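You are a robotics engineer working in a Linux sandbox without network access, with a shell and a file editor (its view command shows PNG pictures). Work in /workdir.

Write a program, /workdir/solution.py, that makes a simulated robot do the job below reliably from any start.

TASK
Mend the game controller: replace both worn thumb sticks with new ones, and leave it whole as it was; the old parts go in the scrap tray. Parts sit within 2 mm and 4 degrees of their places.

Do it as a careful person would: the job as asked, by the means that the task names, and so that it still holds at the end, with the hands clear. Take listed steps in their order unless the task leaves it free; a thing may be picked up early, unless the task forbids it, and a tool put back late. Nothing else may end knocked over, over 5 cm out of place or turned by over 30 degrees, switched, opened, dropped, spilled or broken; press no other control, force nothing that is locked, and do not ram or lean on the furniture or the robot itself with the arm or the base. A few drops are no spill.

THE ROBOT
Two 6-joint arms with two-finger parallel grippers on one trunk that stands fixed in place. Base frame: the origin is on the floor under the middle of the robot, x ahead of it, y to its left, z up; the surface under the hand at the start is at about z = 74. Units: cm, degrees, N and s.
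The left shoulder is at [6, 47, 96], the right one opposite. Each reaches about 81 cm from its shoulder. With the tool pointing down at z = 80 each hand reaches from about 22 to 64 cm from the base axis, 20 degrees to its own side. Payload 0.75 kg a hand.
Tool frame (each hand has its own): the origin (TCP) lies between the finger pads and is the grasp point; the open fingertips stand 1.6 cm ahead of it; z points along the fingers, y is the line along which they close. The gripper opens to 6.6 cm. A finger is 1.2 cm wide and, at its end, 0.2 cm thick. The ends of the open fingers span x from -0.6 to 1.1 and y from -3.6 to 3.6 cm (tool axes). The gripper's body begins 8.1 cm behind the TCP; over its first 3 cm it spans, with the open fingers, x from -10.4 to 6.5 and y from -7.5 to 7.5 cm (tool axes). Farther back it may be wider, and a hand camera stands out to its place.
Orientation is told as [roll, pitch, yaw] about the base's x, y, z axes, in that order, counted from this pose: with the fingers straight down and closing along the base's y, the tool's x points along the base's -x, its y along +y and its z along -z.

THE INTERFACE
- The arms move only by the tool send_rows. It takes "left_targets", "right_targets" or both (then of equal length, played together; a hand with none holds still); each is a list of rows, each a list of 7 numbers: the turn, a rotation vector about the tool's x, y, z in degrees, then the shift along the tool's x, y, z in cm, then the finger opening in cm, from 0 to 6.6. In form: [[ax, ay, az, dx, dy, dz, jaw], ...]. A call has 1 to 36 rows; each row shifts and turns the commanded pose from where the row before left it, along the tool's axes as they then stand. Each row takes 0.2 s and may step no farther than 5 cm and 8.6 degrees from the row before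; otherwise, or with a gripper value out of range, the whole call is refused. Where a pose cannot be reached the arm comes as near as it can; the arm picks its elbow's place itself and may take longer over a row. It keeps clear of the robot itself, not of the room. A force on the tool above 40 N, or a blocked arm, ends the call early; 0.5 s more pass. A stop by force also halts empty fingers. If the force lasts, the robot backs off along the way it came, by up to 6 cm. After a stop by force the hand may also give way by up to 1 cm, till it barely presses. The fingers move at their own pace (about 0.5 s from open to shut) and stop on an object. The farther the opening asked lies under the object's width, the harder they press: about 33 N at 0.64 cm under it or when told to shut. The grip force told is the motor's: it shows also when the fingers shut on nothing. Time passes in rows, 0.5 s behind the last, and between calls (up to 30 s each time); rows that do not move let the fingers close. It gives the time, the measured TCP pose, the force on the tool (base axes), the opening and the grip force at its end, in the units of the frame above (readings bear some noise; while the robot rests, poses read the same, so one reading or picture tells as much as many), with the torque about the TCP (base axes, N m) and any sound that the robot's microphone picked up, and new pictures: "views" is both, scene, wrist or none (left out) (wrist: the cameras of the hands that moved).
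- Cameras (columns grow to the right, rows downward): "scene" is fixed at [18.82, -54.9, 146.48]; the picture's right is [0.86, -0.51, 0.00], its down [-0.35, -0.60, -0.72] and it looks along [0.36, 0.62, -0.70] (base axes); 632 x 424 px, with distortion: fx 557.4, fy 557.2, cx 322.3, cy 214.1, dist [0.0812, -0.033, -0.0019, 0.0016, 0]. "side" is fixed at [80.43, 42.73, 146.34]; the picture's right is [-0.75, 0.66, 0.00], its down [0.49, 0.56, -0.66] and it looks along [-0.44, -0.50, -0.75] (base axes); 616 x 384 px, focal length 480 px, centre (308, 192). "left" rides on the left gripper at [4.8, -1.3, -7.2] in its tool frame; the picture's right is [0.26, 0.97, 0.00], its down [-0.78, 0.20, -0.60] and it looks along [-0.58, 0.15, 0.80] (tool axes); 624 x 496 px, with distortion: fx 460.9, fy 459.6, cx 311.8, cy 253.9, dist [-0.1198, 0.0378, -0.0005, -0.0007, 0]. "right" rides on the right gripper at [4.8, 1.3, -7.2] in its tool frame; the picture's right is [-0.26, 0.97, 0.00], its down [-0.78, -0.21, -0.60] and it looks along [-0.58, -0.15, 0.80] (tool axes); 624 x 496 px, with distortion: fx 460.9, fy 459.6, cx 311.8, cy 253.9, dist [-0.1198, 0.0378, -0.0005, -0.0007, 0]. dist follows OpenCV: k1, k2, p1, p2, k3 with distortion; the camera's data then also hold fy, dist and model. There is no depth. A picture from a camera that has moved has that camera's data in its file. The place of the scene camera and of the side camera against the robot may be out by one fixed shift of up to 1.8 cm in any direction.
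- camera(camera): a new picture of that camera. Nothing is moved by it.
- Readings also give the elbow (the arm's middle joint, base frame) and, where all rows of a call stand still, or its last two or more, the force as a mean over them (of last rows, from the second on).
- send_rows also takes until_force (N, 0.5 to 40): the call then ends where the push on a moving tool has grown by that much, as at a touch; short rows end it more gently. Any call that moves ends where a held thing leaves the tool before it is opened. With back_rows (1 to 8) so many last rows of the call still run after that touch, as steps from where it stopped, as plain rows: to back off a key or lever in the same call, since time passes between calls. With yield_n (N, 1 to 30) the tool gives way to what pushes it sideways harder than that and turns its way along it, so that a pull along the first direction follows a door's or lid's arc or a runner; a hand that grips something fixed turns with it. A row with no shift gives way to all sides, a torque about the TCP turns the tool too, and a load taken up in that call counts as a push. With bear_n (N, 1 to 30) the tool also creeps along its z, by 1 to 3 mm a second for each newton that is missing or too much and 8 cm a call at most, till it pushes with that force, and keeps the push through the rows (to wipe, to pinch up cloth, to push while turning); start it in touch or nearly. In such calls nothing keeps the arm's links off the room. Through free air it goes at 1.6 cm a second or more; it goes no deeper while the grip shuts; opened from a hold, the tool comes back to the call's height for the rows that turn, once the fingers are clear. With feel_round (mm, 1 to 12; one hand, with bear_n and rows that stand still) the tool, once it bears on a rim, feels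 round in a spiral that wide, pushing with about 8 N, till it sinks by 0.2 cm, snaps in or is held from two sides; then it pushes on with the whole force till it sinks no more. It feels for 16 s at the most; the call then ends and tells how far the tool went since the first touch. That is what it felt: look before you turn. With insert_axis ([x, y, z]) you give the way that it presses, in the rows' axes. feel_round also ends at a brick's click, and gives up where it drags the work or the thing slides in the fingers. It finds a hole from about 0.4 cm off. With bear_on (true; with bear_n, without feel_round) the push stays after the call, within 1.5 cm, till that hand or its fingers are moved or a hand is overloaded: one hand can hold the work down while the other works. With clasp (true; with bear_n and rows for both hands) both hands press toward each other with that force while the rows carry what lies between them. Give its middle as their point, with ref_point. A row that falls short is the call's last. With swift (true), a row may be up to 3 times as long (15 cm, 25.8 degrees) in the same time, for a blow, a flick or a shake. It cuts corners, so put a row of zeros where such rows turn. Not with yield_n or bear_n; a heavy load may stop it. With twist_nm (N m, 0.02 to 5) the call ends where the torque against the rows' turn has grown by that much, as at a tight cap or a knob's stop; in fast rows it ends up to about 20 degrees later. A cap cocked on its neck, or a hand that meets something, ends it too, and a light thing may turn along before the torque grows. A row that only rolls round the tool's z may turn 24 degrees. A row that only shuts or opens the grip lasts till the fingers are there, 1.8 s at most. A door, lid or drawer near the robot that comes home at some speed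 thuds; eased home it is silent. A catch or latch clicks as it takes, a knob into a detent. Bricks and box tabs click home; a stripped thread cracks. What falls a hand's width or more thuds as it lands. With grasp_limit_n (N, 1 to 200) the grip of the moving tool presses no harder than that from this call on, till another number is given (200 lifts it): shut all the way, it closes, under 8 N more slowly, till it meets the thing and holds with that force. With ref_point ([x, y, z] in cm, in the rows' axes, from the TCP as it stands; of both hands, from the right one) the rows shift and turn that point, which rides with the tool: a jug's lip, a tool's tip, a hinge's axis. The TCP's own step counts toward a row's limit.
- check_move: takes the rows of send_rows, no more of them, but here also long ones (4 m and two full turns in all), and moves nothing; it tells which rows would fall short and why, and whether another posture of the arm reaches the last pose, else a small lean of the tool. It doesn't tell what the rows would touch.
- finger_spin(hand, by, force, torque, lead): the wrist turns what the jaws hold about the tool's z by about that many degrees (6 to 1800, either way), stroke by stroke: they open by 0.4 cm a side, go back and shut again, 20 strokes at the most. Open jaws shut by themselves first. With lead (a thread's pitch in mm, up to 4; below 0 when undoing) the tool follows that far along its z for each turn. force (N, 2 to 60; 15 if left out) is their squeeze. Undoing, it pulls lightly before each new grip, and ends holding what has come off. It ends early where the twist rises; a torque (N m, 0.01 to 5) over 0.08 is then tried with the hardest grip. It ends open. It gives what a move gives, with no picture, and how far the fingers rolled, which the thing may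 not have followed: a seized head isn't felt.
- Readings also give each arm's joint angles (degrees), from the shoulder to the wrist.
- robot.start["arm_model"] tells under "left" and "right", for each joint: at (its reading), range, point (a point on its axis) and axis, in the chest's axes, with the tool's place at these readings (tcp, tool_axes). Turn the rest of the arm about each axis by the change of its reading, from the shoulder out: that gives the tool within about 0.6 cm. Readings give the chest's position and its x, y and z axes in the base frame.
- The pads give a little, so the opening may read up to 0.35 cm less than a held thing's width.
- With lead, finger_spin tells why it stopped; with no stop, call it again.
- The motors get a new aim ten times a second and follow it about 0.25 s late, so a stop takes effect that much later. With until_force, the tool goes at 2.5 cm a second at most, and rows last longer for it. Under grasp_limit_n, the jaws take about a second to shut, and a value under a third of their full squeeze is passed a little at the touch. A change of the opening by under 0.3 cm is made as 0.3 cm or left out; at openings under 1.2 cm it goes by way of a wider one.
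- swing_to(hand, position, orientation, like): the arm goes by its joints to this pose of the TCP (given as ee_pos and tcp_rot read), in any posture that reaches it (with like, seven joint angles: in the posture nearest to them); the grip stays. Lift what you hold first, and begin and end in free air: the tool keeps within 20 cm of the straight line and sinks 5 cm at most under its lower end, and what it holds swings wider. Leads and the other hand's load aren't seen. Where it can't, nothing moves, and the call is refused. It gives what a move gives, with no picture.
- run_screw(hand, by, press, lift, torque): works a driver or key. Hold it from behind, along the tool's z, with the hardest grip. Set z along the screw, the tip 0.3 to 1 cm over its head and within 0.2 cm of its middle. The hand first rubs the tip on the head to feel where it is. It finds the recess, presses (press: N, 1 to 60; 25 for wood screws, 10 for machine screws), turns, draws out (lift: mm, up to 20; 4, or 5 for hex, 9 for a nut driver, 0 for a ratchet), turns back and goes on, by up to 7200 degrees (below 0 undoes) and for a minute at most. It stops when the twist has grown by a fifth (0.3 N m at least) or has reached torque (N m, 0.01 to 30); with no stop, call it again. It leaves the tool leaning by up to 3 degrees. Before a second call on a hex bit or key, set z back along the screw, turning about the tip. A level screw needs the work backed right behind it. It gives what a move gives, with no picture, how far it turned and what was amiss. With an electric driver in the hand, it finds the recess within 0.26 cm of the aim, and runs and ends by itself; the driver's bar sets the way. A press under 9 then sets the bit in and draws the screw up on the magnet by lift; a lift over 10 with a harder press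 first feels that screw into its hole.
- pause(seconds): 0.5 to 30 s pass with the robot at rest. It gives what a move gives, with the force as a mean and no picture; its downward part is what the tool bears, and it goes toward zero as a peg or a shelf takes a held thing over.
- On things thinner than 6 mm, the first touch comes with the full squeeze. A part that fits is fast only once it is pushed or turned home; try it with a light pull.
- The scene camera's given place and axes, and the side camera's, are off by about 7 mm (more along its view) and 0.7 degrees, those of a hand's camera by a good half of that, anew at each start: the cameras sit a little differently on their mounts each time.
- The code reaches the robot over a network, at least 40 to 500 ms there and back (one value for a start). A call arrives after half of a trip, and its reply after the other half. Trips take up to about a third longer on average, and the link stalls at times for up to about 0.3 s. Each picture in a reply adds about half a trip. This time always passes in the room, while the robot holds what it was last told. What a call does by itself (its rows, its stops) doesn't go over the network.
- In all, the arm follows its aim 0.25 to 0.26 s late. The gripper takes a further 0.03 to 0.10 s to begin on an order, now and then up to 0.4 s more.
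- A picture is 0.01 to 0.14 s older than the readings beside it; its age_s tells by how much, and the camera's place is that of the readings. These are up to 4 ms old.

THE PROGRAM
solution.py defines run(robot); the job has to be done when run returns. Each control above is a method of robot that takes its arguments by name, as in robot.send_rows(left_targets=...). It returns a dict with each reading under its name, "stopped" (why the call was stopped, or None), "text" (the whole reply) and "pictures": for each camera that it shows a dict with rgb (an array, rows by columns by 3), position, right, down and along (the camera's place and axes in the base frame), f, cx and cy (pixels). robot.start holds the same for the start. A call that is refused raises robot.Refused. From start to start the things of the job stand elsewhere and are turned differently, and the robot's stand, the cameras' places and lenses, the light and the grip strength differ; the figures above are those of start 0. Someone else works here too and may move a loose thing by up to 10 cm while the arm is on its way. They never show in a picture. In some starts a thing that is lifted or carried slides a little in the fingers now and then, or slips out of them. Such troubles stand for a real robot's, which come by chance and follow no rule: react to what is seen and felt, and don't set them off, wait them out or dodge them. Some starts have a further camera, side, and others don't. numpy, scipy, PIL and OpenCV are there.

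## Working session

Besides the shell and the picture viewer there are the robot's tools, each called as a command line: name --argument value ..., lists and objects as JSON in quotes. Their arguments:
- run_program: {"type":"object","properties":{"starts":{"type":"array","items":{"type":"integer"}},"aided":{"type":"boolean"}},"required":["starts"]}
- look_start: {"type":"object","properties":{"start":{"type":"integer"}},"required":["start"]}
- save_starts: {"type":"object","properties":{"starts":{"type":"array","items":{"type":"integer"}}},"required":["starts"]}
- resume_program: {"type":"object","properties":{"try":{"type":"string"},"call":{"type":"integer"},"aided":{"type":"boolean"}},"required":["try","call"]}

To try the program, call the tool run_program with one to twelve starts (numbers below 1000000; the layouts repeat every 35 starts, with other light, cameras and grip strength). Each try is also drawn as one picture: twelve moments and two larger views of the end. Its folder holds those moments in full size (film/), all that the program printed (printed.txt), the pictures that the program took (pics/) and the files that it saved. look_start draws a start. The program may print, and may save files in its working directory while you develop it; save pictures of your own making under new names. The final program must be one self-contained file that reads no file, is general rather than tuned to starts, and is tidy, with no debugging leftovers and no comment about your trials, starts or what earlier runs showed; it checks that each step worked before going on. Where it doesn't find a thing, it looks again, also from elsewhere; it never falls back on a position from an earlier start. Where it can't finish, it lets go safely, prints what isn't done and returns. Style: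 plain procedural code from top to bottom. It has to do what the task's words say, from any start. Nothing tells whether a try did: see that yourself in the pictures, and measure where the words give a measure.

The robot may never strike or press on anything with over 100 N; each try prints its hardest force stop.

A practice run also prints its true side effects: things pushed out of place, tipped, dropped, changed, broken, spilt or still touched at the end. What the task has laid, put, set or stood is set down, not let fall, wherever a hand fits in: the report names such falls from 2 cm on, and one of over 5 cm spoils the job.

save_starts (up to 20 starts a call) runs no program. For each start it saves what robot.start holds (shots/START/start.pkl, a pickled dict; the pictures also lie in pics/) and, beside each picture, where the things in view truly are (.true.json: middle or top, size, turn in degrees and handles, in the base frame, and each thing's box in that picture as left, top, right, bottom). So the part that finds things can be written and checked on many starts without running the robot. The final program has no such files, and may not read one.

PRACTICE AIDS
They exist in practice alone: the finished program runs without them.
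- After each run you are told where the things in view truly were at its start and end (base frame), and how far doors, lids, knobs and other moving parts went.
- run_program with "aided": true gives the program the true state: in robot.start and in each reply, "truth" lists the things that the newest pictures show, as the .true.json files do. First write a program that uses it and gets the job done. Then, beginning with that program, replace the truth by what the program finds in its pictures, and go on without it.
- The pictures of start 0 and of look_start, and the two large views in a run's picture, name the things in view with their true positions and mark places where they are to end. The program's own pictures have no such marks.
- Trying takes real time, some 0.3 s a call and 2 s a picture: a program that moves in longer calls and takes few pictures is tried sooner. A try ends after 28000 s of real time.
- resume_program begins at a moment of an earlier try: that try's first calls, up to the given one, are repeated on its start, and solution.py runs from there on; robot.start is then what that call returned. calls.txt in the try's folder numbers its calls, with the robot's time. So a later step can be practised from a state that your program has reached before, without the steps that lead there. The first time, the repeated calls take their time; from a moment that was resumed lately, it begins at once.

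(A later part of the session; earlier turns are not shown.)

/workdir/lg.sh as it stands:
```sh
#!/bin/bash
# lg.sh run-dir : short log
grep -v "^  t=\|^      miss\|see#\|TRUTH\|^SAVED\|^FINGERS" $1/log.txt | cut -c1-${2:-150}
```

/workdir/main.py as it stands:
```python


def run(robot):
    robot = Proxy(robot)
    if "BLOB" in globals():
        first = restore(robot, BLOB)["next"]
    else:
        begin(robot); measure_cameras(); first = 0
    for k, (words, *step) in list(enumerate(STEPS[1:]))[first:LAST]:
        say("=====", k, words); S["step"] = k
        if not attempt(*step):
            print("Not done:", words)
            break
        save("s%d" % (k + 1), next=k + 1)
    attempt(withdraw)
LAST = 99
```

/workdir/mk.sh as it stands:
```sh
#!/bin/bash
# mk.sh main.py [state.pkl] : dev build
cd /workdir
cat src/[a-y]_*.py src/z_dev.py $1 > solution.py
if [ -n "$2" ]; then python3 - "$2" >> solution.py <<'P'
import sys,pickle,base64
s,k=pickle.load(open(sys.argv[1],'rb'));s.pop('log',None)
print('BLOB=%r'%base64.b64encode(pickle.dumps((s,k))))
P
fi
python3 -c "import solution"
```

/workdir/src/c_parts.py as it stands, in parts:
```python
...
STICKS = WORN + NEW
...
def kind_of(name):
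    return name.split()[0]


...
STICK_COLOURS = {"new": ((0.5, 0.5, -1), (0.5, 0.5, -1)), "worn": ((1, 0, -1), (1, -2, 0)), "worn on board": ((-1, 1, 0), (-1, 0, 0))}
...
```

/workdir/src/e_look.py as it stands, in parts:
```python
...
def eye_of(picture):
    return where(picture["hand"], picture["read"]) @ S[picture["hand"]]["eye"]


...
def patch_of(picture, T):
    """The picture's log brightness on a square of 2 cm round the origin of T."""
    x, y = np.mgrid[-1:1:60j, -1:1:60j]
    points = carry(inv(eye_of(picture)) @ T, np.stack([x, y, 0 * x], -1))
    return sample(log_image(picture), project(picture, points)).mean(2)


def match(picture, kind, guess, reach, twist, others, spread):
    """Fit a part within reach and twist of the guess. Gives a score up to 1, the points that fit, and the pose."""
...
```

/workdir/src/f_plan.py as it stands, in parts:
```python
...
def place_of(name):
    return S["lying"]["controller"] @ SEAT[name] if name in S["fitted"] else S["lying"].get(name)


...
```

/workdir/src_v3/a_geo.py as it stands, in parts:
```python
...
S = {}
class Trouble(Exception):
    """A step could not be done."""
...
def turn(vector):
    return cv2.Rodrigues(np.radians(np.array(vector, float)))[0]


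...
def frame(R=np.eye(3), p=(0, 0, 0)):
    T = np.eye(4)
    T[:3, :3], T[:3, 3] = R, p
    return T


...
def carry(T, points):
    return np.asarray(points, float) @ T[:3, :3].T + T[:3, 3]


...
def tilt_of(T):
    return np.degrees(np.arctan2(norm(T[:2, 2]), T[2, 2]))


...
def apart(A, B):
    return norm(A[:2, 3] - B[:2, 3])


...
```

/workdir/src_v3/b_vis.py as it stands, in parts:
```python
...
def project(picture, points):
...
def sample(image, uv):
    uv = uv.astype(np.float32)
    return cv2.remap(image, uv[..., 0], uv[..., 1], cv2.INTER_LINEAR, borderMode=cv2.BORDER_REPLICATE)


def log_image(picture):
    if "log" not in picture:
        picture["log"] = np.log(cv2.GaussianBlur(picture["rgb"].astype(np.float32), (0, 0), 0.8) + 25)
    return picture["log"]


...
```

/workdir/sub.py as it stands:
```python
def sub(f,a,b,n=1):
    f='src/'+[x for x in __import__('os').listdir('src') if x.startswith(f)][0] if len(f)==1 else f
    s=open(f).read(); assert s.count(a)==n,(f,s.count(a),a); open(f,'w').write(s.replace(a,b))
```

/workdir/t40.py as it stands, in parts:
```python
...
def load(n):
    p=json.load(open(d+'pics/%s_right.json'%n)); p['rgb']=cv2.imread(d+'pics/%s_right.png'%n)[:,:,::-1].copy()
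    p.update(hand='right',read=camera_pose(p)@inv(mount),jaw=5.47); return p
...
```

```bash
cd /workdir; ./lg.sh runs/049_start131 200 | tail -32; grep -n "see#\|TROUBLE" runs/049_start131/log.txt | sed -n '/is not where/,$p' | head -60 | cut -c1-170; ls runs/049_start131/pics | tail -130 | head -30
```

```text
   GRASPED retainer 3.6 (-0.05 0.08 0.46 | 0.5 -20.2 yaw 180.0)
   POP 0 [-0.    0.02  0.03] pop
   UP 0 (-0.11 -0.06 0.42 | -0.3 0.2 yaw -0.7) False
   UP 1 (-0.13 0.01 0.99 | 0.4 0.4 yaw -0.4) False
   UP 2 (-0.12 0.00 1.07 | -0.1 0.2 yaw -0.2) False
   UP 3 (-0.06 0.19 1.23 | -0.1 0.1 yaw 0.3) False
   UP 4 (-0.01 -0.08 0.97 | -0.2 -0.0 yaw -0.1) False
   TRY (-0.01 -0.07 1.88 | -0.2 -0.0 yaw 0.0)
   TRY (-0.01 -0.07 1.88 | -0.2 -0.0 yaw 0.0)
   PASS 0.9664779502268299
   CAP worn 1 0.95835894 0.7673218
   CAP worn 2 0.95720124 0.793643
   CARRY retainer [4.8 4.8 4.8 4.8 4.8 4.5 3.5 3.  2.4 2.1 1.5]
===== 3 take the worn 1 off
PARK worn 1 (51.50 2.50 74.36 | -0.0 0.0 yaw -87.3) 0.6737132396464105
   GRASPED worn 1 1.66 (-0.02 0.07 0.98 | 0.4 -20.1 yaw 179.9)
   POP 1 [-0.05  0.07  0.33] pop
   CARRY worn 1 [3.  3.  3.  3.6 3.6 3.6 3.6 3.6 3.6 3.6 3.6 2.6]
===== 4 take the worn 2 off
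PARK worn 2 (53.00 8.50 74.42 | -0.0 0.0 yaw -87.2) 1.2320950718729407
   GRASPED worn 2 1.69 (0.02 0.07 1.07 | 0.5 -20.1 yaw 179.8)
   POP 1 [0.04 0.01 0.67] pop
   CARRY worn 2 [3.  3.  3.  3.  3.  2.7 1.7 1.5 1.5 1.5 1.5]
===== 5 put the new 1 on
FIT new 1 (0.00 0.00 0.95 | -0.0 -20.0 yaw 180.0) 0.6321347842589702
TROUBLE the new 1 is not where it was
TROUBLE the new 1 was not found
TROUBLE the new 1 was not found
TROUBLE the new 1 was not found
TROUBLE the new 1 was not found
TROUBLE the new 1 was not found
TROUBLE the new 1 was not found
379:TROUBLE the new 1 is not where it was
398:  see#100 l new 126/173 (54.27 5.51 73.56 | -0.3 0.3 yaw 102.3) hand in it (8.77 6.16 28.96 | 11.3 30.1 yaw -22.6)
399:  see#101 l new 175/186 (54.24 5.75 74.29 | -0.3 0.3 yaw -167.7) hand in it (6.16 -8.53 28.22 | 30.1 -11.3 yaw -112.6)
400:  see#102 l new 147/179 (34.61 34.45 74.16 | 0.3 -0.3 yaw 111.1) hand in it (-24.31 -3.57 28.40 | 16.5 28.4 yaw -31.3)
401:  see#103 l new 179/179 (34.61 34.28 74.33 | -0.0 0.1 yaw -158.5) hand in it (-3.21 24.25 28.21 | 28.1 -16.2 yaw -121.8)
402:  see#104 l new 68/180 (29.73 4.38 76.16 | -0.1 -0.1 yaw 36.1) hand in it (18.63 -3.10 26.34 | -22.9 22.9 yaw 43.7)
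403:  see#105 l new 56/180 (28.87 3.95 74.41 | -0.2 -0.1 yaw 127.5) hand in it (-3.77 -19.48 28.09 | 23.5 22.3 yaw -47.7)
406:  see#106 l new 146/178 (34.68 34.33 74.34 | 0.3 -0.3 yaw 110.9) hand in it (-24.22 -0.78 27.92 | 16.8 28.0 yaw -31.1)
407:  see#107 l new 176/178 (34.66 34.17 74.48 | 0.1 0.0 yaw -159.4) hand in it (-0.82 24.12 27.73 | 28.0 -16.3 yaw -120.8)
408:  see#108 l new 87/87 (54.31 5.67 73.85 | -0.0 0.1 yaw -168.3) hand in it (8.95 -8.15 28.33 | 30.0 -11.8 yaw -112.0)
409:  see#109 l new 87/94 (54.54 5.32 72.37 | -0.1 0.1 yaw -78.1) hand in it (-8.54 -9.10 29.82 | -11.8 -30.0 yaw 157.9)
412:  see#110 l new 149/172 (35.02 34.45 73.98 | 0.6 -0.3 yaw 110.9) hand in it (-12.66 -5.03 28.28 | 16.8 28.6 yaw -30.7)
413:  see#111 l new 178/179 (35.07 34.25 74.38 | 0.0 -0.1 yaw -158.8) hand in it (-4.78 12.70 27.81 | 28.0 -16.6 yaw -121.1)
416:  see#112 l new 145/171 (34.39 34.44 74.07 | 0.1 0.5 yaw 112.1) hand in it (-19.67 10.80 28.19 | 16.0 28.0 yaw -32.3)
417:  see#113 l new 169/171 (34.48 34.37 74.15 | 0.2 0.2 yaw -159.0) hand in it (10.36 19.78 28.14 | 28.3 -15.8 yaw -121.2)
420:  see#114 l new 0/0 (52.55 -1.35 74.00 | -0.0 -0.0 yaw 116.6) hand in it (12.41 9.67 27.56 | 17.9 32.9 yaw -38.2)
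421:  see#115 l new 0/0 (52.55 -1.35 74.00 | -0.0 -0.0 yaw -153.4) hand in it (9.67 -12.41 27.56 | 32.9 -17.9 yaw -128.2)
424:  see#116 l new 129/172 (54.55 6.29 74.71 | -0.2 0.3 yaw 96.4) hand in it (8.67 6.06 27.31 | -0.4 41.4 yaw -20.5)
425:  see#117 l new 157/179 (54.63 6.23 74.48 | -0.2 0.2 yaw -167.3) hand in it (5.12 -9.36 27.55 | 41.2 -4.2 yaw -116.8)
426:  see#118 l new 63/173 (27.22 1.95 72.76 | -0.1 0.0 yaw 18.0) hand in it (23.27 5.41 29.28 | -40.7 8.2 yaw 58.0)
427:  see#119 l new 53/160 (28.75 2.87 73.16 | -0.1 -0.0 yaw 129.7) hand in it (-3.30 -21.87 28.88 | 22.7 34.8 yaw -53.7)
432:  see#120 l new 179/198 (35.31 34.29 74.59 | -0.5 0.3 yaw 21.4) hand in it (-4.84 -3.09 27.73 | -27.7 15.5 yaw 58.2)
433:  see#121 l new 149/197 (35.11 34.22 76.81 | 0.3 0.6 yaw 111.5) hand in it (-2.69 4.58 25.56 | 15.7 28.5 yaw -32.0)
436:  see#122 l new 177/185 (35.60 34.39 74.60 | -0.1 -0.2 yaw 21.4) hand in it (8.30 -1.63 27.15 | -27.2 17.3 yaw 58.5)
437:  see#123 l new 121/165 (35.78 34.54 75.21 | 0.3 -0.4 yaw 111.8) hand in it (-1.60 -8.20 26.51 | 17.7 27.5 yaw -31.8)
438:  see#124 l new 0/0 (27.23 38.30 73.75 | 0.0 0.0 yaw 101.0) hand in it (-5.45 -15.85 28.04 | 11.8 30.1 yaw -21.1)
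439:  see#125 l new 0/2 (27.35 38.05 74.00 | 0.0 0.0 yaw -164.0) hand in it (-15.26 6.55 27.79 | 28.9 -14.4 yaw -116.1)
442:  see#126 l new 139/147 (35.29 34.48 74.22 | -0.0 0.1 yaw 20.7) hand in it (21.88 -5.97 27.77 | -29.9 13.1 yaw 58.4)
443:  see#127 l new 122/149 (35.17 34.55 73.99 | 0.4 -0.0 yaw 111.6) hand in it (-6.30 -22.01 27.91 | 13.9 30.0 yaw -32.5)
452:  see#128 r new 103/114 (52.85 2.11 73.24 | -0.0 -0.1 yaw -170.2) hand in it (15.59 13.62 29.25 | -33.8 -0.0 yaw 90.2)
453:  see#129 r new 107/108 (52.76 2.20 73.17 | 0.2 0.1 yaw -80.2) hand in it (13.60 -15.56 29.36 | 0.0 33.6 yaw 0.3)
458:TROUBLE the new 1 was not found
478:  see#130 l new 127/173 (54.21 5.51 73.68 | -0.3 0.3 yaw 102.4) hand in it (8.76 6.18 28.20 | 11.9 29.0 yaw -22.8)
479:  see#131 l new 177/186 (54.18 5.76 74.43 | -0.3 0.3 yaw -167.6) hand in it (6.19 -8.50 27.45 | 29.0 -11.9 yaw -112.7)
480:  see#132 l new 150/179 (34.59 34.45 74.11 | 0.3 -0.3 yaw 112.0) hand in it (-24.38 -3.11 27.83 | 17.3 26.9 yaw -32.2)
481:  see#133 l new 178/179 (34.59 34.31 74.23 | -0.1 0.1 yaw -158.8) hand in it (-3.23 24.30 27.65 | 27.0 -16.5 yaw -121.5)
484:  see#134 l new 149/178 (34.58 34.38 74.23 | 0.3 -0.3 yaw 111.6) hand in it (-24.41 -0.71 27.41 | 17.4 27.0 yaw -31.3)
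485:  see#135 l new 172/178 (34.59 34.16 74.46 | 0.0 0.1 yaw -159.2) hand in it (-0.87 24.24 27.15 | 27.1 -16.6 yaw -120.6)
486:  see#136 l new 92/92 (54.21 5.73 74.15 | 0.0 0.2 yaw -167.7) hand in it (8.71 -8.12 27.38 | 29.3 -12.3 yaw -112.1)
487:  see#137 l new 75/97 (54.30 5.49 73.28 | -0.1 0.1 yaw -77.4) hand in it (-8.34 -8.69 28.28 | -12.5 -29.1 yaw 157.6)
490:  see#138 l new 149/172 (35.00 34.40 74.06 | 0.6 -0.3 yaw 110.8) hand in it (-12.76 -4.97 28.04 | 16.8 28.3 yaw -30.9)
491:  see#139 l new 178/179 (35.04 34.20 74.45 | 0.0 -0.1 yaw -158.9) hand in it (-4.73 12.81 27.58 | 27.7 -16.6 yaw -121.3)
494:  see#140 l new 0/0 (43.54 7.26 74.00 | 0.0 0.0 yaw 179.0) hand in it (11.59 -4.79 28.07 | 31.2 -4.4 yaw -99.4)
495:  see#141 l new 0/0 (43.54 7.46 74.00 | 0.0 0.0 yaw -91.0) hand in it (-4.59 -11.59 28.07 | -4.4 -31.2 yaw 170.6)
496:  see#142 l new 145/171 (34.35 34.39 74.07 | 0.1 0.5 yaw 112.2) hand in it (-19.50 10.74 28.00 | 16.0 27.2 yaw -32.8)
497:  see#143 l new 169/171 (34.44 34.33 74.15 | 0.1 0.3 yaw -158.9) hand in it (10.31 19.63 27.96 | 27.5 -15.7 yaw -121.6)
504:  see#144 r new 72/170 (56.61 -1.45 73.77 | 0.0 -0.1 yaw 173.6) hand in it (15.40 14.09 28.66 | -31.3 -9.1 yaw 106.2)
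505:  see#145 r new 62/169 (56.49 -1.38 73.87 | 0.1 -0.0 yaw -95.8) hand in it (13.97 -15.43 28.56 | -8.7 31.3 yaw 15.6)
510:  see#146 l new 33/169 (61.19 2.82 74.12 | -0.0 -0.0 yaw 92.7) hand in it (12.23 12.99 27.89 | -2.9 41.3 yaw -16.8)
511:  see#147 l new 35/170 (61.21 2.88 74.02 | 0.0 -0.0 yaw -177.6) hand in it (13.07 -12.12 27.98 | 41.3 3.0 yaw -106.6)
512:  see#148 l new 129/172 (54.49 6.28 74.71 | -0.1 0.2 yaw 96.0) hand in it (8.77 6.07 27.28 | -0.7 41.3 yaw -20.2)
513:  see#149 l new 156/179 (54.57 6.21 74.44 | -0.2 0.2 yaw -167.6) hand in it (5.11 -9.46 27.56 | 41.1 -4.0 yaw -116.6)
518:  see#150 r new 33/143 (56.72 -0.53 73.79 | 0.0 -0.0 yaw 24.5) hand in it (-13.31 -12.15 28.32 | 32.5 -12.7 yaw -103.3)
519:  see#151 r new 55/139 (56.86 -0.76 73.94 | 0.0 -0.1 yaw 89.5) hand in it (-16.41 6.99 28.19 | 2.4 -34.8 yaw -168.3)
526:  see#152 l new 179/198 (35.29 34.24 74.67 | -0.6 0.4 yaw 21.2) hand in it (-4.91 -2.93 27.27 | -27.2 15.9 yaw 58.4)
527:  see#153 l new 148/197 (35.09 34.18 76.80 | 0.3 0.6 yaw 111.3) hand in it (-2.54 4.62 25.19 | 16.1 28.0 yaw -31.9)
530:  see#154 l new 176/185 (35.60 34.40 74.59 | -0.1 -0.2 yaw 21.2) hand in it (8.44 -1.56 27.29 | -27.2 17.0 yaw 58.8)
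531:  see#155 l new 120/165 (35.80 34.55 75.33 | 0.3 -0.3 yaw 111.4) hand in it (-1.51 -8.29 26.53 | 17.3 27.4 yaw -31.4)
532:  see#156 l new 0/0 (26.22 40.72 74.04 | 0.0 -0.0 yaw 144.9) hand in it (-17.18 -6.34 27.88 | 29.2 13.4 yaw -64.9)
533:  see#157 l new 0/0 (26.18 40.76 74.06 | 0.0 -0.0 yaw -130.7) hand in it (-8.00 16.53 27.85 | 16.2 -27.7 yaw -149.3)
278_right.json
278_right.png
281_left.json
281_left.png
285_right.json
285_right.png
288_left.json
288_left.png
290_left.json
290_left.png
292_left.json
292_left.png
294_left.json
294_left.png
298_right.json
298_right.png
299_left.json
299_left.png
302_left.json
302_left.png
304_left.json
304_left.png
306_left.json
306_left.png
308_left.json
308_left.png
310_left.json
310_left.png
314_right.json
314_right.png
```

View /workdir/runs/049_start131/see101_new.jpg

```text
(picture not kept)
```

```bash
cd /workdir; sed -n 368,398p runs/049_start131/log.txt | cut -c1-180; grep -h -A14 "is not where it was" runs/0[34]*/log.txt | grep -c TRUTH
```

```text
FIT new 1 (0.00 0.00 0.95 | -0.0 -20.0 yaw 180.0) 0.6321347842589702
  t=280.3 l (46.81 6.58 80.31 | -15.6 14.8 yaw 48.0) F [-3.2, 1.8, 2.1] jaw 4.39 lag [-0.43 -0.24 -0.35]
      miss [ 0.03 -0.14  0.35] sag [-0.13 -0.98  0.67 -0.46 -0.69  0.21]
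  see#92 l new 0/162 (47.15 6.92 74.01 | -0.4 1.6 yaw -131.9) hand in it (0.62 -0.14 6.29 | 0.3 -20.1 yaw 179.8)
  see#93 l new 0/152 (46.55 5.32 74.01 | -0.2 1.6 yaw -45.9) hand in it (-0.84 0.92 6.31 | -20.1 -1.8 yaw 93.7)
  see#94 l new 0/147 (43.75 4.32 74.01 | -0.5 1.6 yaw -127.9) hand in it (-3.52 0.91 6.40 | -1.1 -20.0 yaw 175.8)
  see#95 l new 0/172 (43.75 4.32 74.01 | -0.7 1.5 yaw -29.9) hand in it (1.41 3.34 6.41 | -19.5 4.1 yaw 77.8)
  see#96 l new 0/136 (43.75 4.32 74.71 | -0.5 1.6 yaw -127.9) hand in it (-3.54 0.92 5.70 | -1.1 -20.0 yaw 175.8)
  see#97 l new 0/128 (43.75 4.32 74.71 | -0.2 1.6 yaw -45.9) hand in it (0.40 3.64 5.70 | -20.1 -1.8 yaw 93.7)
  see#98 l new 0/187 (46.95 7.32 73.31 | -0.1 1.6 yaw -139.9) hand in it (0.74 0.35 6.99 | 3.3 -20.0 yaw -172.3)
  see#99 l new 0/165 (45.55 4.12 73.31 | -0.5 1.6 yaw -37.9) hand in it (-0.64 2.56 7.05 | -20.0 1.1 yaw 85.8)
TROUBLE the new 1 is not where it was
   TRUTH game controller [38.4, 15.4, 75.1] -103.0 1 [73.9, 76.3]
   TRUTH new thumb stick [35.1, 34.5, 75.3] -160.0 0 [74.0, 76.5]
   TRUTH new thumb stick [54.3, 6.1, 75.3] -169.0 0 [74.0, 76.5]
   TRUTH stick retainer [51.5, 23.3, 74.4] -104.0 0 [74.0, 74.8]
   TRUTH controller faceplate [45.3, 32.1, 74.6] -104.0 0 [74.0, 75.3]
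   TRUTH worn thumb stick [52.8, 8.5, 75.3] -88.0 0 [74.0, 76.5]
   TRUTH worn thumb stick [51.6, 2.4, 75.3] -88.0 0 [74.0, 76.5]
   TRUTH scrap None -90.0 None None
   TRUTH scrap tray [43.8, -7.0, 75.4] -90.0 0 [74.0, 76.8]
   TRUTH controller leaflet [66.9, 22.2, 87.3] -91.0 0 [74.0, 100.5]
   TRUTH cloth tray [36.8, -30.0, 75.1] -90.0 0 [74.0, 76.2]
  t=283.3 l (46.64 6.75 80.01 | -15.1 15.2 yaw 48.0) F [-6.9, 6.6, 1.6] jaw 5.87 lag [-0.26 -0.4  -0.05]
  t=284.7 l (46.82 6.54 81.00 | -15.4 14.9 yaw 47.9) F [-0.3, 1.2, -3.7] jaw 5.87 lag [ 0.09 -0.6   1.67]
      miss [ 0.01 -0.05 -0.11] sag [-0.13 -1.13  0.89 -0.48 -0.84  0.21]
  t=286.9 l (46.73 6.52 84.68 | -15.8 14.9 yaw 47.9) F [1.2, -1.5, -3.7] jaw 5.87 lag [ 0.19 -0.38  1.72]
      miss [-0.08 -0.06 -0.14] sag [-0.13 -1.08  0.68 -0.38 -0.67  0.11]
  t=290.1 l (46.54 12.91 102.52 | -32.2 4.9 yaw 79.8) F [9.3, -5.1, 1.0] jaw 6.59 lag [-0.14  0.07  0.73]
      miss [-0.01  0.03  0.52] sag [-0.17 -0.83  0.6  -0.28 -0.59  0.02]
  see#100 l new 126/173 (54.27 5.51 73.56 | -0.3 0.3 yaw 102.3) hand in it (8.77 6.16 28.96 | 11.3 30.1 yaw -22.6)
424
```

```bash
cd /workdir; cat > t41.py <<'E'
# colour of the sticks at their fitted poses
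import sys, json, pickle, os, re, glob, numpy as np, cv2
os.chdir('/workdir'); from solution import *
PTS=[(0,0,2.3),*((x,y,0.3) for x in (-0.9,0.9) for y in (-0.9,0.9))]
res={'new':[],'worn':[]}
for d in sorted(glob.glob('runs/04[89]*')+glob.glob('runs/037*')):
    try: s,k=pickle.load(open(d+'/s1.pkl','rb'))
    except Exception: continue
    files=sorted(glob.glob(d+'/pics/*_left.png')+glob.glob(d+'/pics/*_right.png'))
    small=np.array([cv2.resize(cv2.imread(f),(78,62),interpolation=cv2.INTER_AREA) for f in files],np.float32)
    for l in open(d+'/log.txt'):
        m=re.match(r'\s+see#(\d+) (\w) (new|worn)( on board)? (\d+)/(\d+) .*hand in it \((\S+) (\S+) (\S+) \| (\S+) (\S+) yaw (\S+)\)',l)
        if not m or int(m[5])<0.7*max(50,int(m[6])): continue
        j=glob.glob(d+'/see%03d_*.jpg'%int(m[1]))
        if not j: continue
        im=cv2.resize(cv2.imread(j[0]),(78,62),interpolation=cv2.INTER_AREA)
        f=files[np.abs(small-im).mean((1,2,3)).argmin()]
        p=json.load(open(f[:-3]+'json')); p['rgb']=cv2.imread(f)[:,:,::-1].copy()
        x,y,z,a,b,yaw=map(float,m.groups()[6:])
        H=frame(turn([a,b,0])@turn([0,0,yaw]),(x,y,z))
        T=inv(H@s['left' if m[2]=='l' else 'right']['eye'])
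        c=sample(log_image(p),project(p,carry(T,PTS)[None]))[0]
        res[m[3]].append((np.sort(c[:,2]-c[:,0])[::-1],j[0]))
for k,v in res.items():
    A=np.array([a for a,_ in v]); print(k,len(A)); print(np.percentile(A,[0,1,5,50,95,99,100],axis=0))
    o=np.argsort(A[:,1]); o=o[:8] if k=='new' else o[-8:]
    for i in o: print(A[i],v[i][1])
E
time python3 t41.py
```

```text
new 725
[[-0.02 -0.04 -0.16 -0.17 -0.18]
 [ 0.74  0.38  0.34 -0.03 -0.14]
 [ 0.81  0.58  0.38  0.33 -0.06]
 [ 0.91  0.86  0.54  0.48  0.44]
 [ 0.99  0.96  0.76  0.68  0.67]
 [ 1.03  1.    0.88  0.73  0.7 ]
 [ 1.05  1.02  0.9   0.78  0.75]]
[-0.02 -0.04 -0.06 -0.07 -0.08] runs/049_start131/see235_new.jpg
[-0.02 -0.03 -0.06 -0.07 -0.11] runs/049_start131/see234_new.jpg
[ 0.6   0.09 -0.16 -0.16 -0.18] runs/049_start164/see024_new.jpg
[ 0.58  0.28 -0.16 -0.17 -0.18] runs/049_start164/see023_new.jpg
[0.84 0.32 0.32 0.3  0.3 ] runs/049_start137/see039_new.jpg
[ 0.38  0.34 -0.14 -0.14 -0.14] runs/048_start132/see036_new.jpg
[ 0.39  0.35  0.07 -0.13 -0.15] runs/048_start132/see035_new.jpg
[0.84 0.37 0.36 0.34 0.29] runs/049_start137/see038_new.jpg
worn 334
[[-0.2  -0.22 -0.29 -0.3  -0.43]
 [-0.2  -0.21 -0.25 -0.27 -0.31]
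 [-0.17 -0.19 -0.21 -0.24 -0.29]
 [-0.01 -0.1  -0.12 -0.14 -0.19]
 [ 0.76  0.74  0.72  0.65  0.63]
 [ 0.8   0.77  0.75  0.66  0.65]
 [ 0.86  0.84  0.75  0.67  0.66]]
[0.77 0.76 0.72 0.66 0.63] runs/037_start129/see394_worn.jpg
[0.76 0.76 0.75 0.66 0.63] runs/037_start129/see386_worn.jpg
[0.78 0.76 0.75 0.65 0.65] runs/037_start129/see302_worn.jpg
[0.78 0.77 0.75 0.65 0.63] runs/037_start129/see182_worn.jpg
[0.82 0.77 0.37 0.33 0.12] runs/037_start129/see100_worn.jpg
[0.8  0.79 0.4  0.39 0.36] runs/037_start129/see098_worn.jpg
[0.85 0.82 0.46 0.37 0.14] runs/037_start129/see102_worn.jpg
[0.86 0.84 0.6  0.59 0.44] runs/037_start129/see416_worn.jpg
real	1m0.361s
user	0m54.113s
sys	0m2.906s
```

```bash
cd /workdir; cat >> t41.py <<'E'
for k,v in res.items():
    A=np.array([a for a,_ in v]); print(k,np.histogram(A[:,0],np.arange(-0.3,1.21,0.1))[0])
    for a,f in v:
        if 0.12<a[0]<0.62: print(k,a,f)
E
python3 t41.py | tail -30; python3 - <<'E'
import cv2,numpy as np
a=[cv2.imread('/workdir/runs/'+f) for f in ('048_start132/see036_new.jpg','049_start131/see235_new.jpg','049_start164/see024_new.jpg')]
cv2.imwrite('/workdir/v/m1.png',np.hstack(a))
E
```

```text
[ 0.6   0.09 -0.16 -0.16 -0.18] runs/049_start164/see024_new.jpg
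[ 0.58  0.28 -0.16 -0.17 -0.18] runs/049_start164/see023_new.jpg
[0.84 0.32 0.32 0.3  0.3 ] runs/049_start137/see039_new.jpg
[ 0.38  0.34 -0.14 -0.14 -0.14] runs/048_start132/see036_new.jpg
[ 0.39  0.35  0.07 -0.13 -0.15] runs/048_start132/see035_new.jpg
[0.84 0.37 0.36 0.34 0.29] runs/049_start137/see038_new.jpg
worn 334
[[-0.2  -0.22 -0.29 -0.3  -0.43]
 [-0.2  -0.21 -0.25 -0.27 -0.31]
 [-0.17 -0.19 -0.21 -0.24 -0.29]
 [-0.01 -0.1  -0.12 -0.14 -0.19]
 [ 0.76  0.74  0.72  0.65  0.63]
 [ 0.8   0.77  0.75  0.66  0.65]
 [ 0.86  0.84  0.75  0.67  0.66]]
[0.77 0.76 0.72 0.66 0.63] runs/037_start129/see394_worn.jpg
[0.76 0.76 0.75 0.66 0.63] runs/037_start129/see386_worn.jpg
[0.78 0.76 0.75 0.65 0.65] runs/037_start129/see302_worn.jpg
[0.78 0.77 0.75 0.65 0.63] runs/037_start129/see182_worn.jpg
[0.82 0.77 0.37 0.33 0.12] runs/037_start129/see100_worn.jpg
[0.8  0.79 0.4  0.39 0.36] runs/037_start129/see098_worn.jpg
[0.85 0.82 0.46 0.37 0.14] runs/037_start129/see102_worn.jpg
[0.86 0.84 0.6  0.59 0.44] runs/037_start129/see416_worn.jpg
new [  0   0   2   0   0   0   2   0   2   0  17 287 384  31   0]
new [ 0.39  0.35  0.07 -0.13 -0.15] runs/048_start132/see035_new.jpg
new [ 0.38  0.34 -0.14 -0.14 -0.14] runs/048_start132/see036_new.jpg
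new [ 0.58  0.28 -0.16 -0.17 -0.18] runs/049_start164/see023_new.jpg
new [ 0.6   0.09 -0.16 -0.16 -0.18] runs/049_start164/see024_new.jpg
worn [  2  55 173  63   0   0   0   1   1   0  36   3   0   0   0]
worn [0.47 0.41 0.34 0.33 0.32] runs/037_start129/see366_worn.jpg
worn [ 0.59  0.47  0.14 -0.1  -0.1 ] runs/037_start129/see410_worn.jpg
```

View /workdir/v/m1.png

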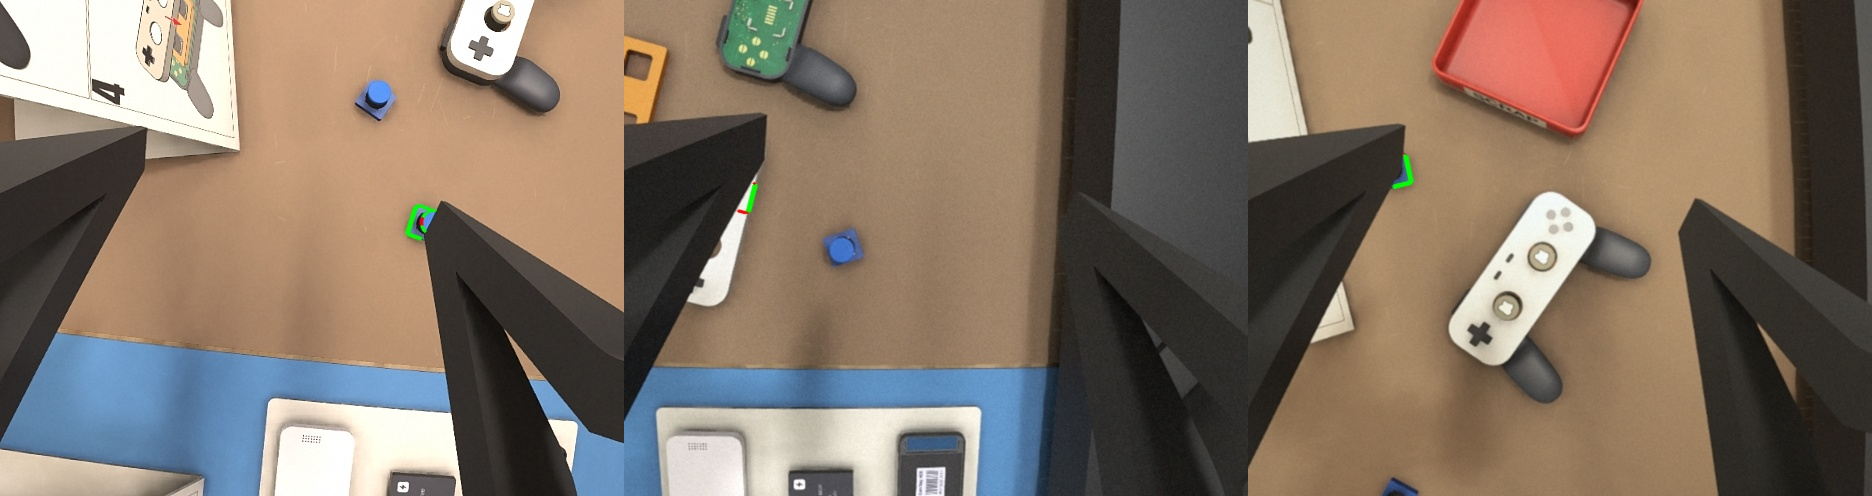

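```bash
cd /workdir; python3 - <<'E'
from sub import sub
sub('e','''def match(picture, kind, guess, reach, twist, others, spread):
''','''def is_blue(picture, T):
    """Whether the stick at T, in camera axes, has a new one's colour."""
    points = carry(T, [[(0, 0, 2.3), *((x, y, 0.3) for x in (-0.9, 0.9) for y in (-0.9, 0.9))]])
    return np.max(sample(log_image(picture), project(picture, points)) @ (-1, 0, 1)) > 0.35


def match(picture, kind, guess, reach, twist, others, spread):
''')
sub('e','''    T = eye_of(picture) @ T
    wrong_side = tilt_of(T) > 140 and patch_of(picture, T).std() > 0.1
    return 0 if wrong_side else good / max(count, 50), good, T
''','''    wrong_colour = kind in STICK_COLOURS and is_blue(picture, T) != (kind == "new")
    T = eye_of(picture) @ T
    wrong_side = tilt_of(T) > 140 and patch_of(picture, T).std() > 0.1
    return 0 if wrong_colour or wrong_side else good / max(count, 50), good, T
''')
sub('g','''    """Find a thing on the table: where it was last, then all over the mat."""
''','''    """Find a thing on the table: where it was last, then all over the mat. A part that does not show by its
    colour is next sought as a fallen one, by its edges alone."""
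''')
sub('g','''    taken = [place_of(other) for other in STICKS if name in STICKS and other != name and place_of(other) is not None]
''','''    taken = {other: place_of(other) for other in STICKS if name in STICKS and other != name and place_of(other) is not None}
    twins = [T for other, T in taken.items() if kind_of(other) == kind]
''')
sub('g','''[(kind, T) for T in taken])''','''[(kind, T) for T in taken.values()])''')
sub('g','''if all(apart(T, other) > 3 for other in taken)]''','''if all(apart(T, twin) > 3 for twin in twins)]''')
sub('g','''            return
    raise Trouble(f"the {name} was not found")
''','''            return
    if last is not None and kind != "tray":
        S["fallen"].add(name)
    raise Trouble(f"the {name} was not found")
''')
E
./mk.sh main.py
grep -n "is not where" -B3 runs/049_start131/log.txt | head; grep -n "" runs/049_start131/calls.txt | sed -n '150,175p' | cut -c1-120; grep -n "SAVED s5" runs/049_start131/log.txt
```

```text
376-  see#97 l new 0/128 (43.75 4.32 74.71 | -0.2 1.6 yaw -45.9) hand in it (0.40 3.64 5.70 | -20.1 -1.8 yaw 93.7)
377-  see#98 l new 0/187 (46.95 7.32 73.31 | -0.1 1.6 yaw -139.9) hand in it (0.74 0.35 6.99 | 3.3 -20.0 yaw -172.3)
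378-  see#99 l new 0/165 (45.55 4.12 73.31 | -0.5 1.6 yaw -37.9) hand in it (-0.64 2.56 7.05 | -20.0 1.1 yaw 85.8)
379:TROUBLE the new 1 is not where it was
150:150 223.1 s camera
151:151 225.6 s send_rows
152:152 228.0 s send_rows
153:153 229.4 s send_rows
154:154 229.5 s camera
155:155 231.0 s send_rows
156:156 232.0 s send_rows
157:157 232.1 s camera
158:158 233.4 s send_rows
159:159 236.4 s send_rows
160:160 236.5 s camera
161:161 238.4 s send_rows
162:162 239.6 s send_rows
163:163 240.8 s send_rows
164:164 241.9 s send_rows
165:165 242.9 s send_rows
166:166 244.3 s send_rows
167:167 245.5 s send_rows
168:168 247.9 s send_rows
169:169 248.0 s camera
170:170 252.1 s send_rows
171:171 252.2 s camera
172:172 254.6 s send_rows
173:173 254.7 s camera
174:174 257.2 s send_rows
175:175 258.6 s send_rows
366:SAVED s5 t 276.9
```

```bash
cd /workdir; grep -n " 27[5-9]\.\| 280\." runs/049_start131/calls.txt; ./mk.sh main.py runs/049_start131/s5.pkl; grep -h "Trouble\|TROUBLE" runs/049_start1{64,36,37}/log.txt; ./lg.sh runs/049_start164 160 | sed -n '/===== 4/,/===== 5/p'
```

```text
190:190 276.9 s send_rows
191:191 277.0 s camera
192:192 280.3 s send_rows
193:193 280.4 s camera
TROUBLE the worn 2 does not come loose
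TROUBLE the new 2 is not where it was
TROUBLE the plate slipped out of the fingers
TROUBLE the retainer is not where it was
===== 4 take the worn 2 off
PARK worn 2 (50.00 11.50 74.36 | -0.0 0.0 yaw -103.0) 2.334833131801261
   GRASPED worn 2 1.7 (-0.12 -0.03 0.79 | -0.0 -19.9 yaw -179.8)
TROUBLE the worn 2 does not come loose
WORK (41.54 8.81 74.40 | -0.0 0.0 yaw -103.1) -> (41.54 8.81 74.40 | -0.0 0.0 yaw -103.1) 0.8528362058416956
PARK worn 2 (50.00 11.50 74.39 | -0.0 0.0 yaw -103.1) 2.3484674238777714
   GRASPED worn 2 1.67 (-0.07 0.01 1.01 | 0.1 -20.2 yaw 180.0)
   POP 2 [-0.15  0.1   0.55] pop
   CARRY worn 2 [3.  3.  3.  3.  3.  2.7 1.7]
===== 5 put the new 1 on
```

resume_program --try "runs/049_start131" --call 191 --aided true

```text
start 131: the program ran to its end; ended at 649 s after 217 calls; force stops 0; side effects: none; picture: runs/050_start131/film.png
truly, at the start (base frame, cm): game controller middle [37.5, 17.9, 75.1], turned -132.0 degrees; new thumb stick middle [35.1, 34.5, 75.3], turned -160.0 degrees; new thumb stick middle [40.2, 4.3, 75.3], turned 171.0 degrees; controller faceplate middle [39.2, 16.3, 76.1], turned -132.0 degrees; worn thumb stick middle [40.6, 18.2, 76.6], turned -132.0 degrees; worn thumb stick middle [37.5, 14.8, 76.6], turned -132.0 degrees; scrap top [43.8, -7.0, 74.4], turned -90.0 degrees; scrap tray middle [43.8, -7.0, 75.4], turned -90.0 degrees; flat battery middle [36.8, 56.0, 75.4], turned -90.0 degrees; phone frame middle [27.6, 56.0, 75.4], turned -90.0 degrees; large parts rest middle [36.8, 56.0, 74.9], turned -90.0 degrees; phone back shell middle [46.0, 56.0, 75.5], turned -90.0 degrees; cloth tray middle [36.8, -30.0, 75.1], turned -90.0 degrees; controller leaflet middle [66.9, 22.2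, 87.3], turned -91.0 degrees
truly, at the end (base frame, cm): game controller middle [37.6, 16.6, 75.1], turned -134.0 degrees; new thumb stick middle [40.8, 16.8, 76.6], turned -133.0 degrees; new thumb stick middle [37.6, 13.5, 76.6], turned 46.0 degrees; stick retainer middle [39.2, 15.2, 75.7], turned -134.0 degrees; controller faceplate middle [39.4, 15.0, 76.1], turned -134.0 degrees; worn thumb stick middle [41.6, -9.4, 75.7], turned -91.0 degrees; worn thumb stick middle [41.7, -5.1, 75.7], turned -90.0 degrees; scrap top [43.8, -7.0, 74.4], turned -90.0 degrees; cloth tray middle [36.8, -30.0, 75.1], turned -90.0 degrees; flat battery middle [36.8, 56.0, 75.4], turned -90.0 degrees; phone frame middle [27.6, 56.0, 75.4], turned -90.0 degrees; large parts rest middle [36.8, 56.0, 74.9], turned -90.0 degrees; phone back shell middle [46.0, 56.0, 75.5], turned -90.0 degrees; controller leaflet middle [66.9, 22.2, 87.3], turned -91.0 degrees; scrap tray middle [43.8, -7.0, 75.4], turned -90.0 degrees
Trouble: the new 1 is not where it was.
```

```bash
cd /workdir; cp -r src src_v4; ./mk.sh main.py
```

```text
(no output)
```

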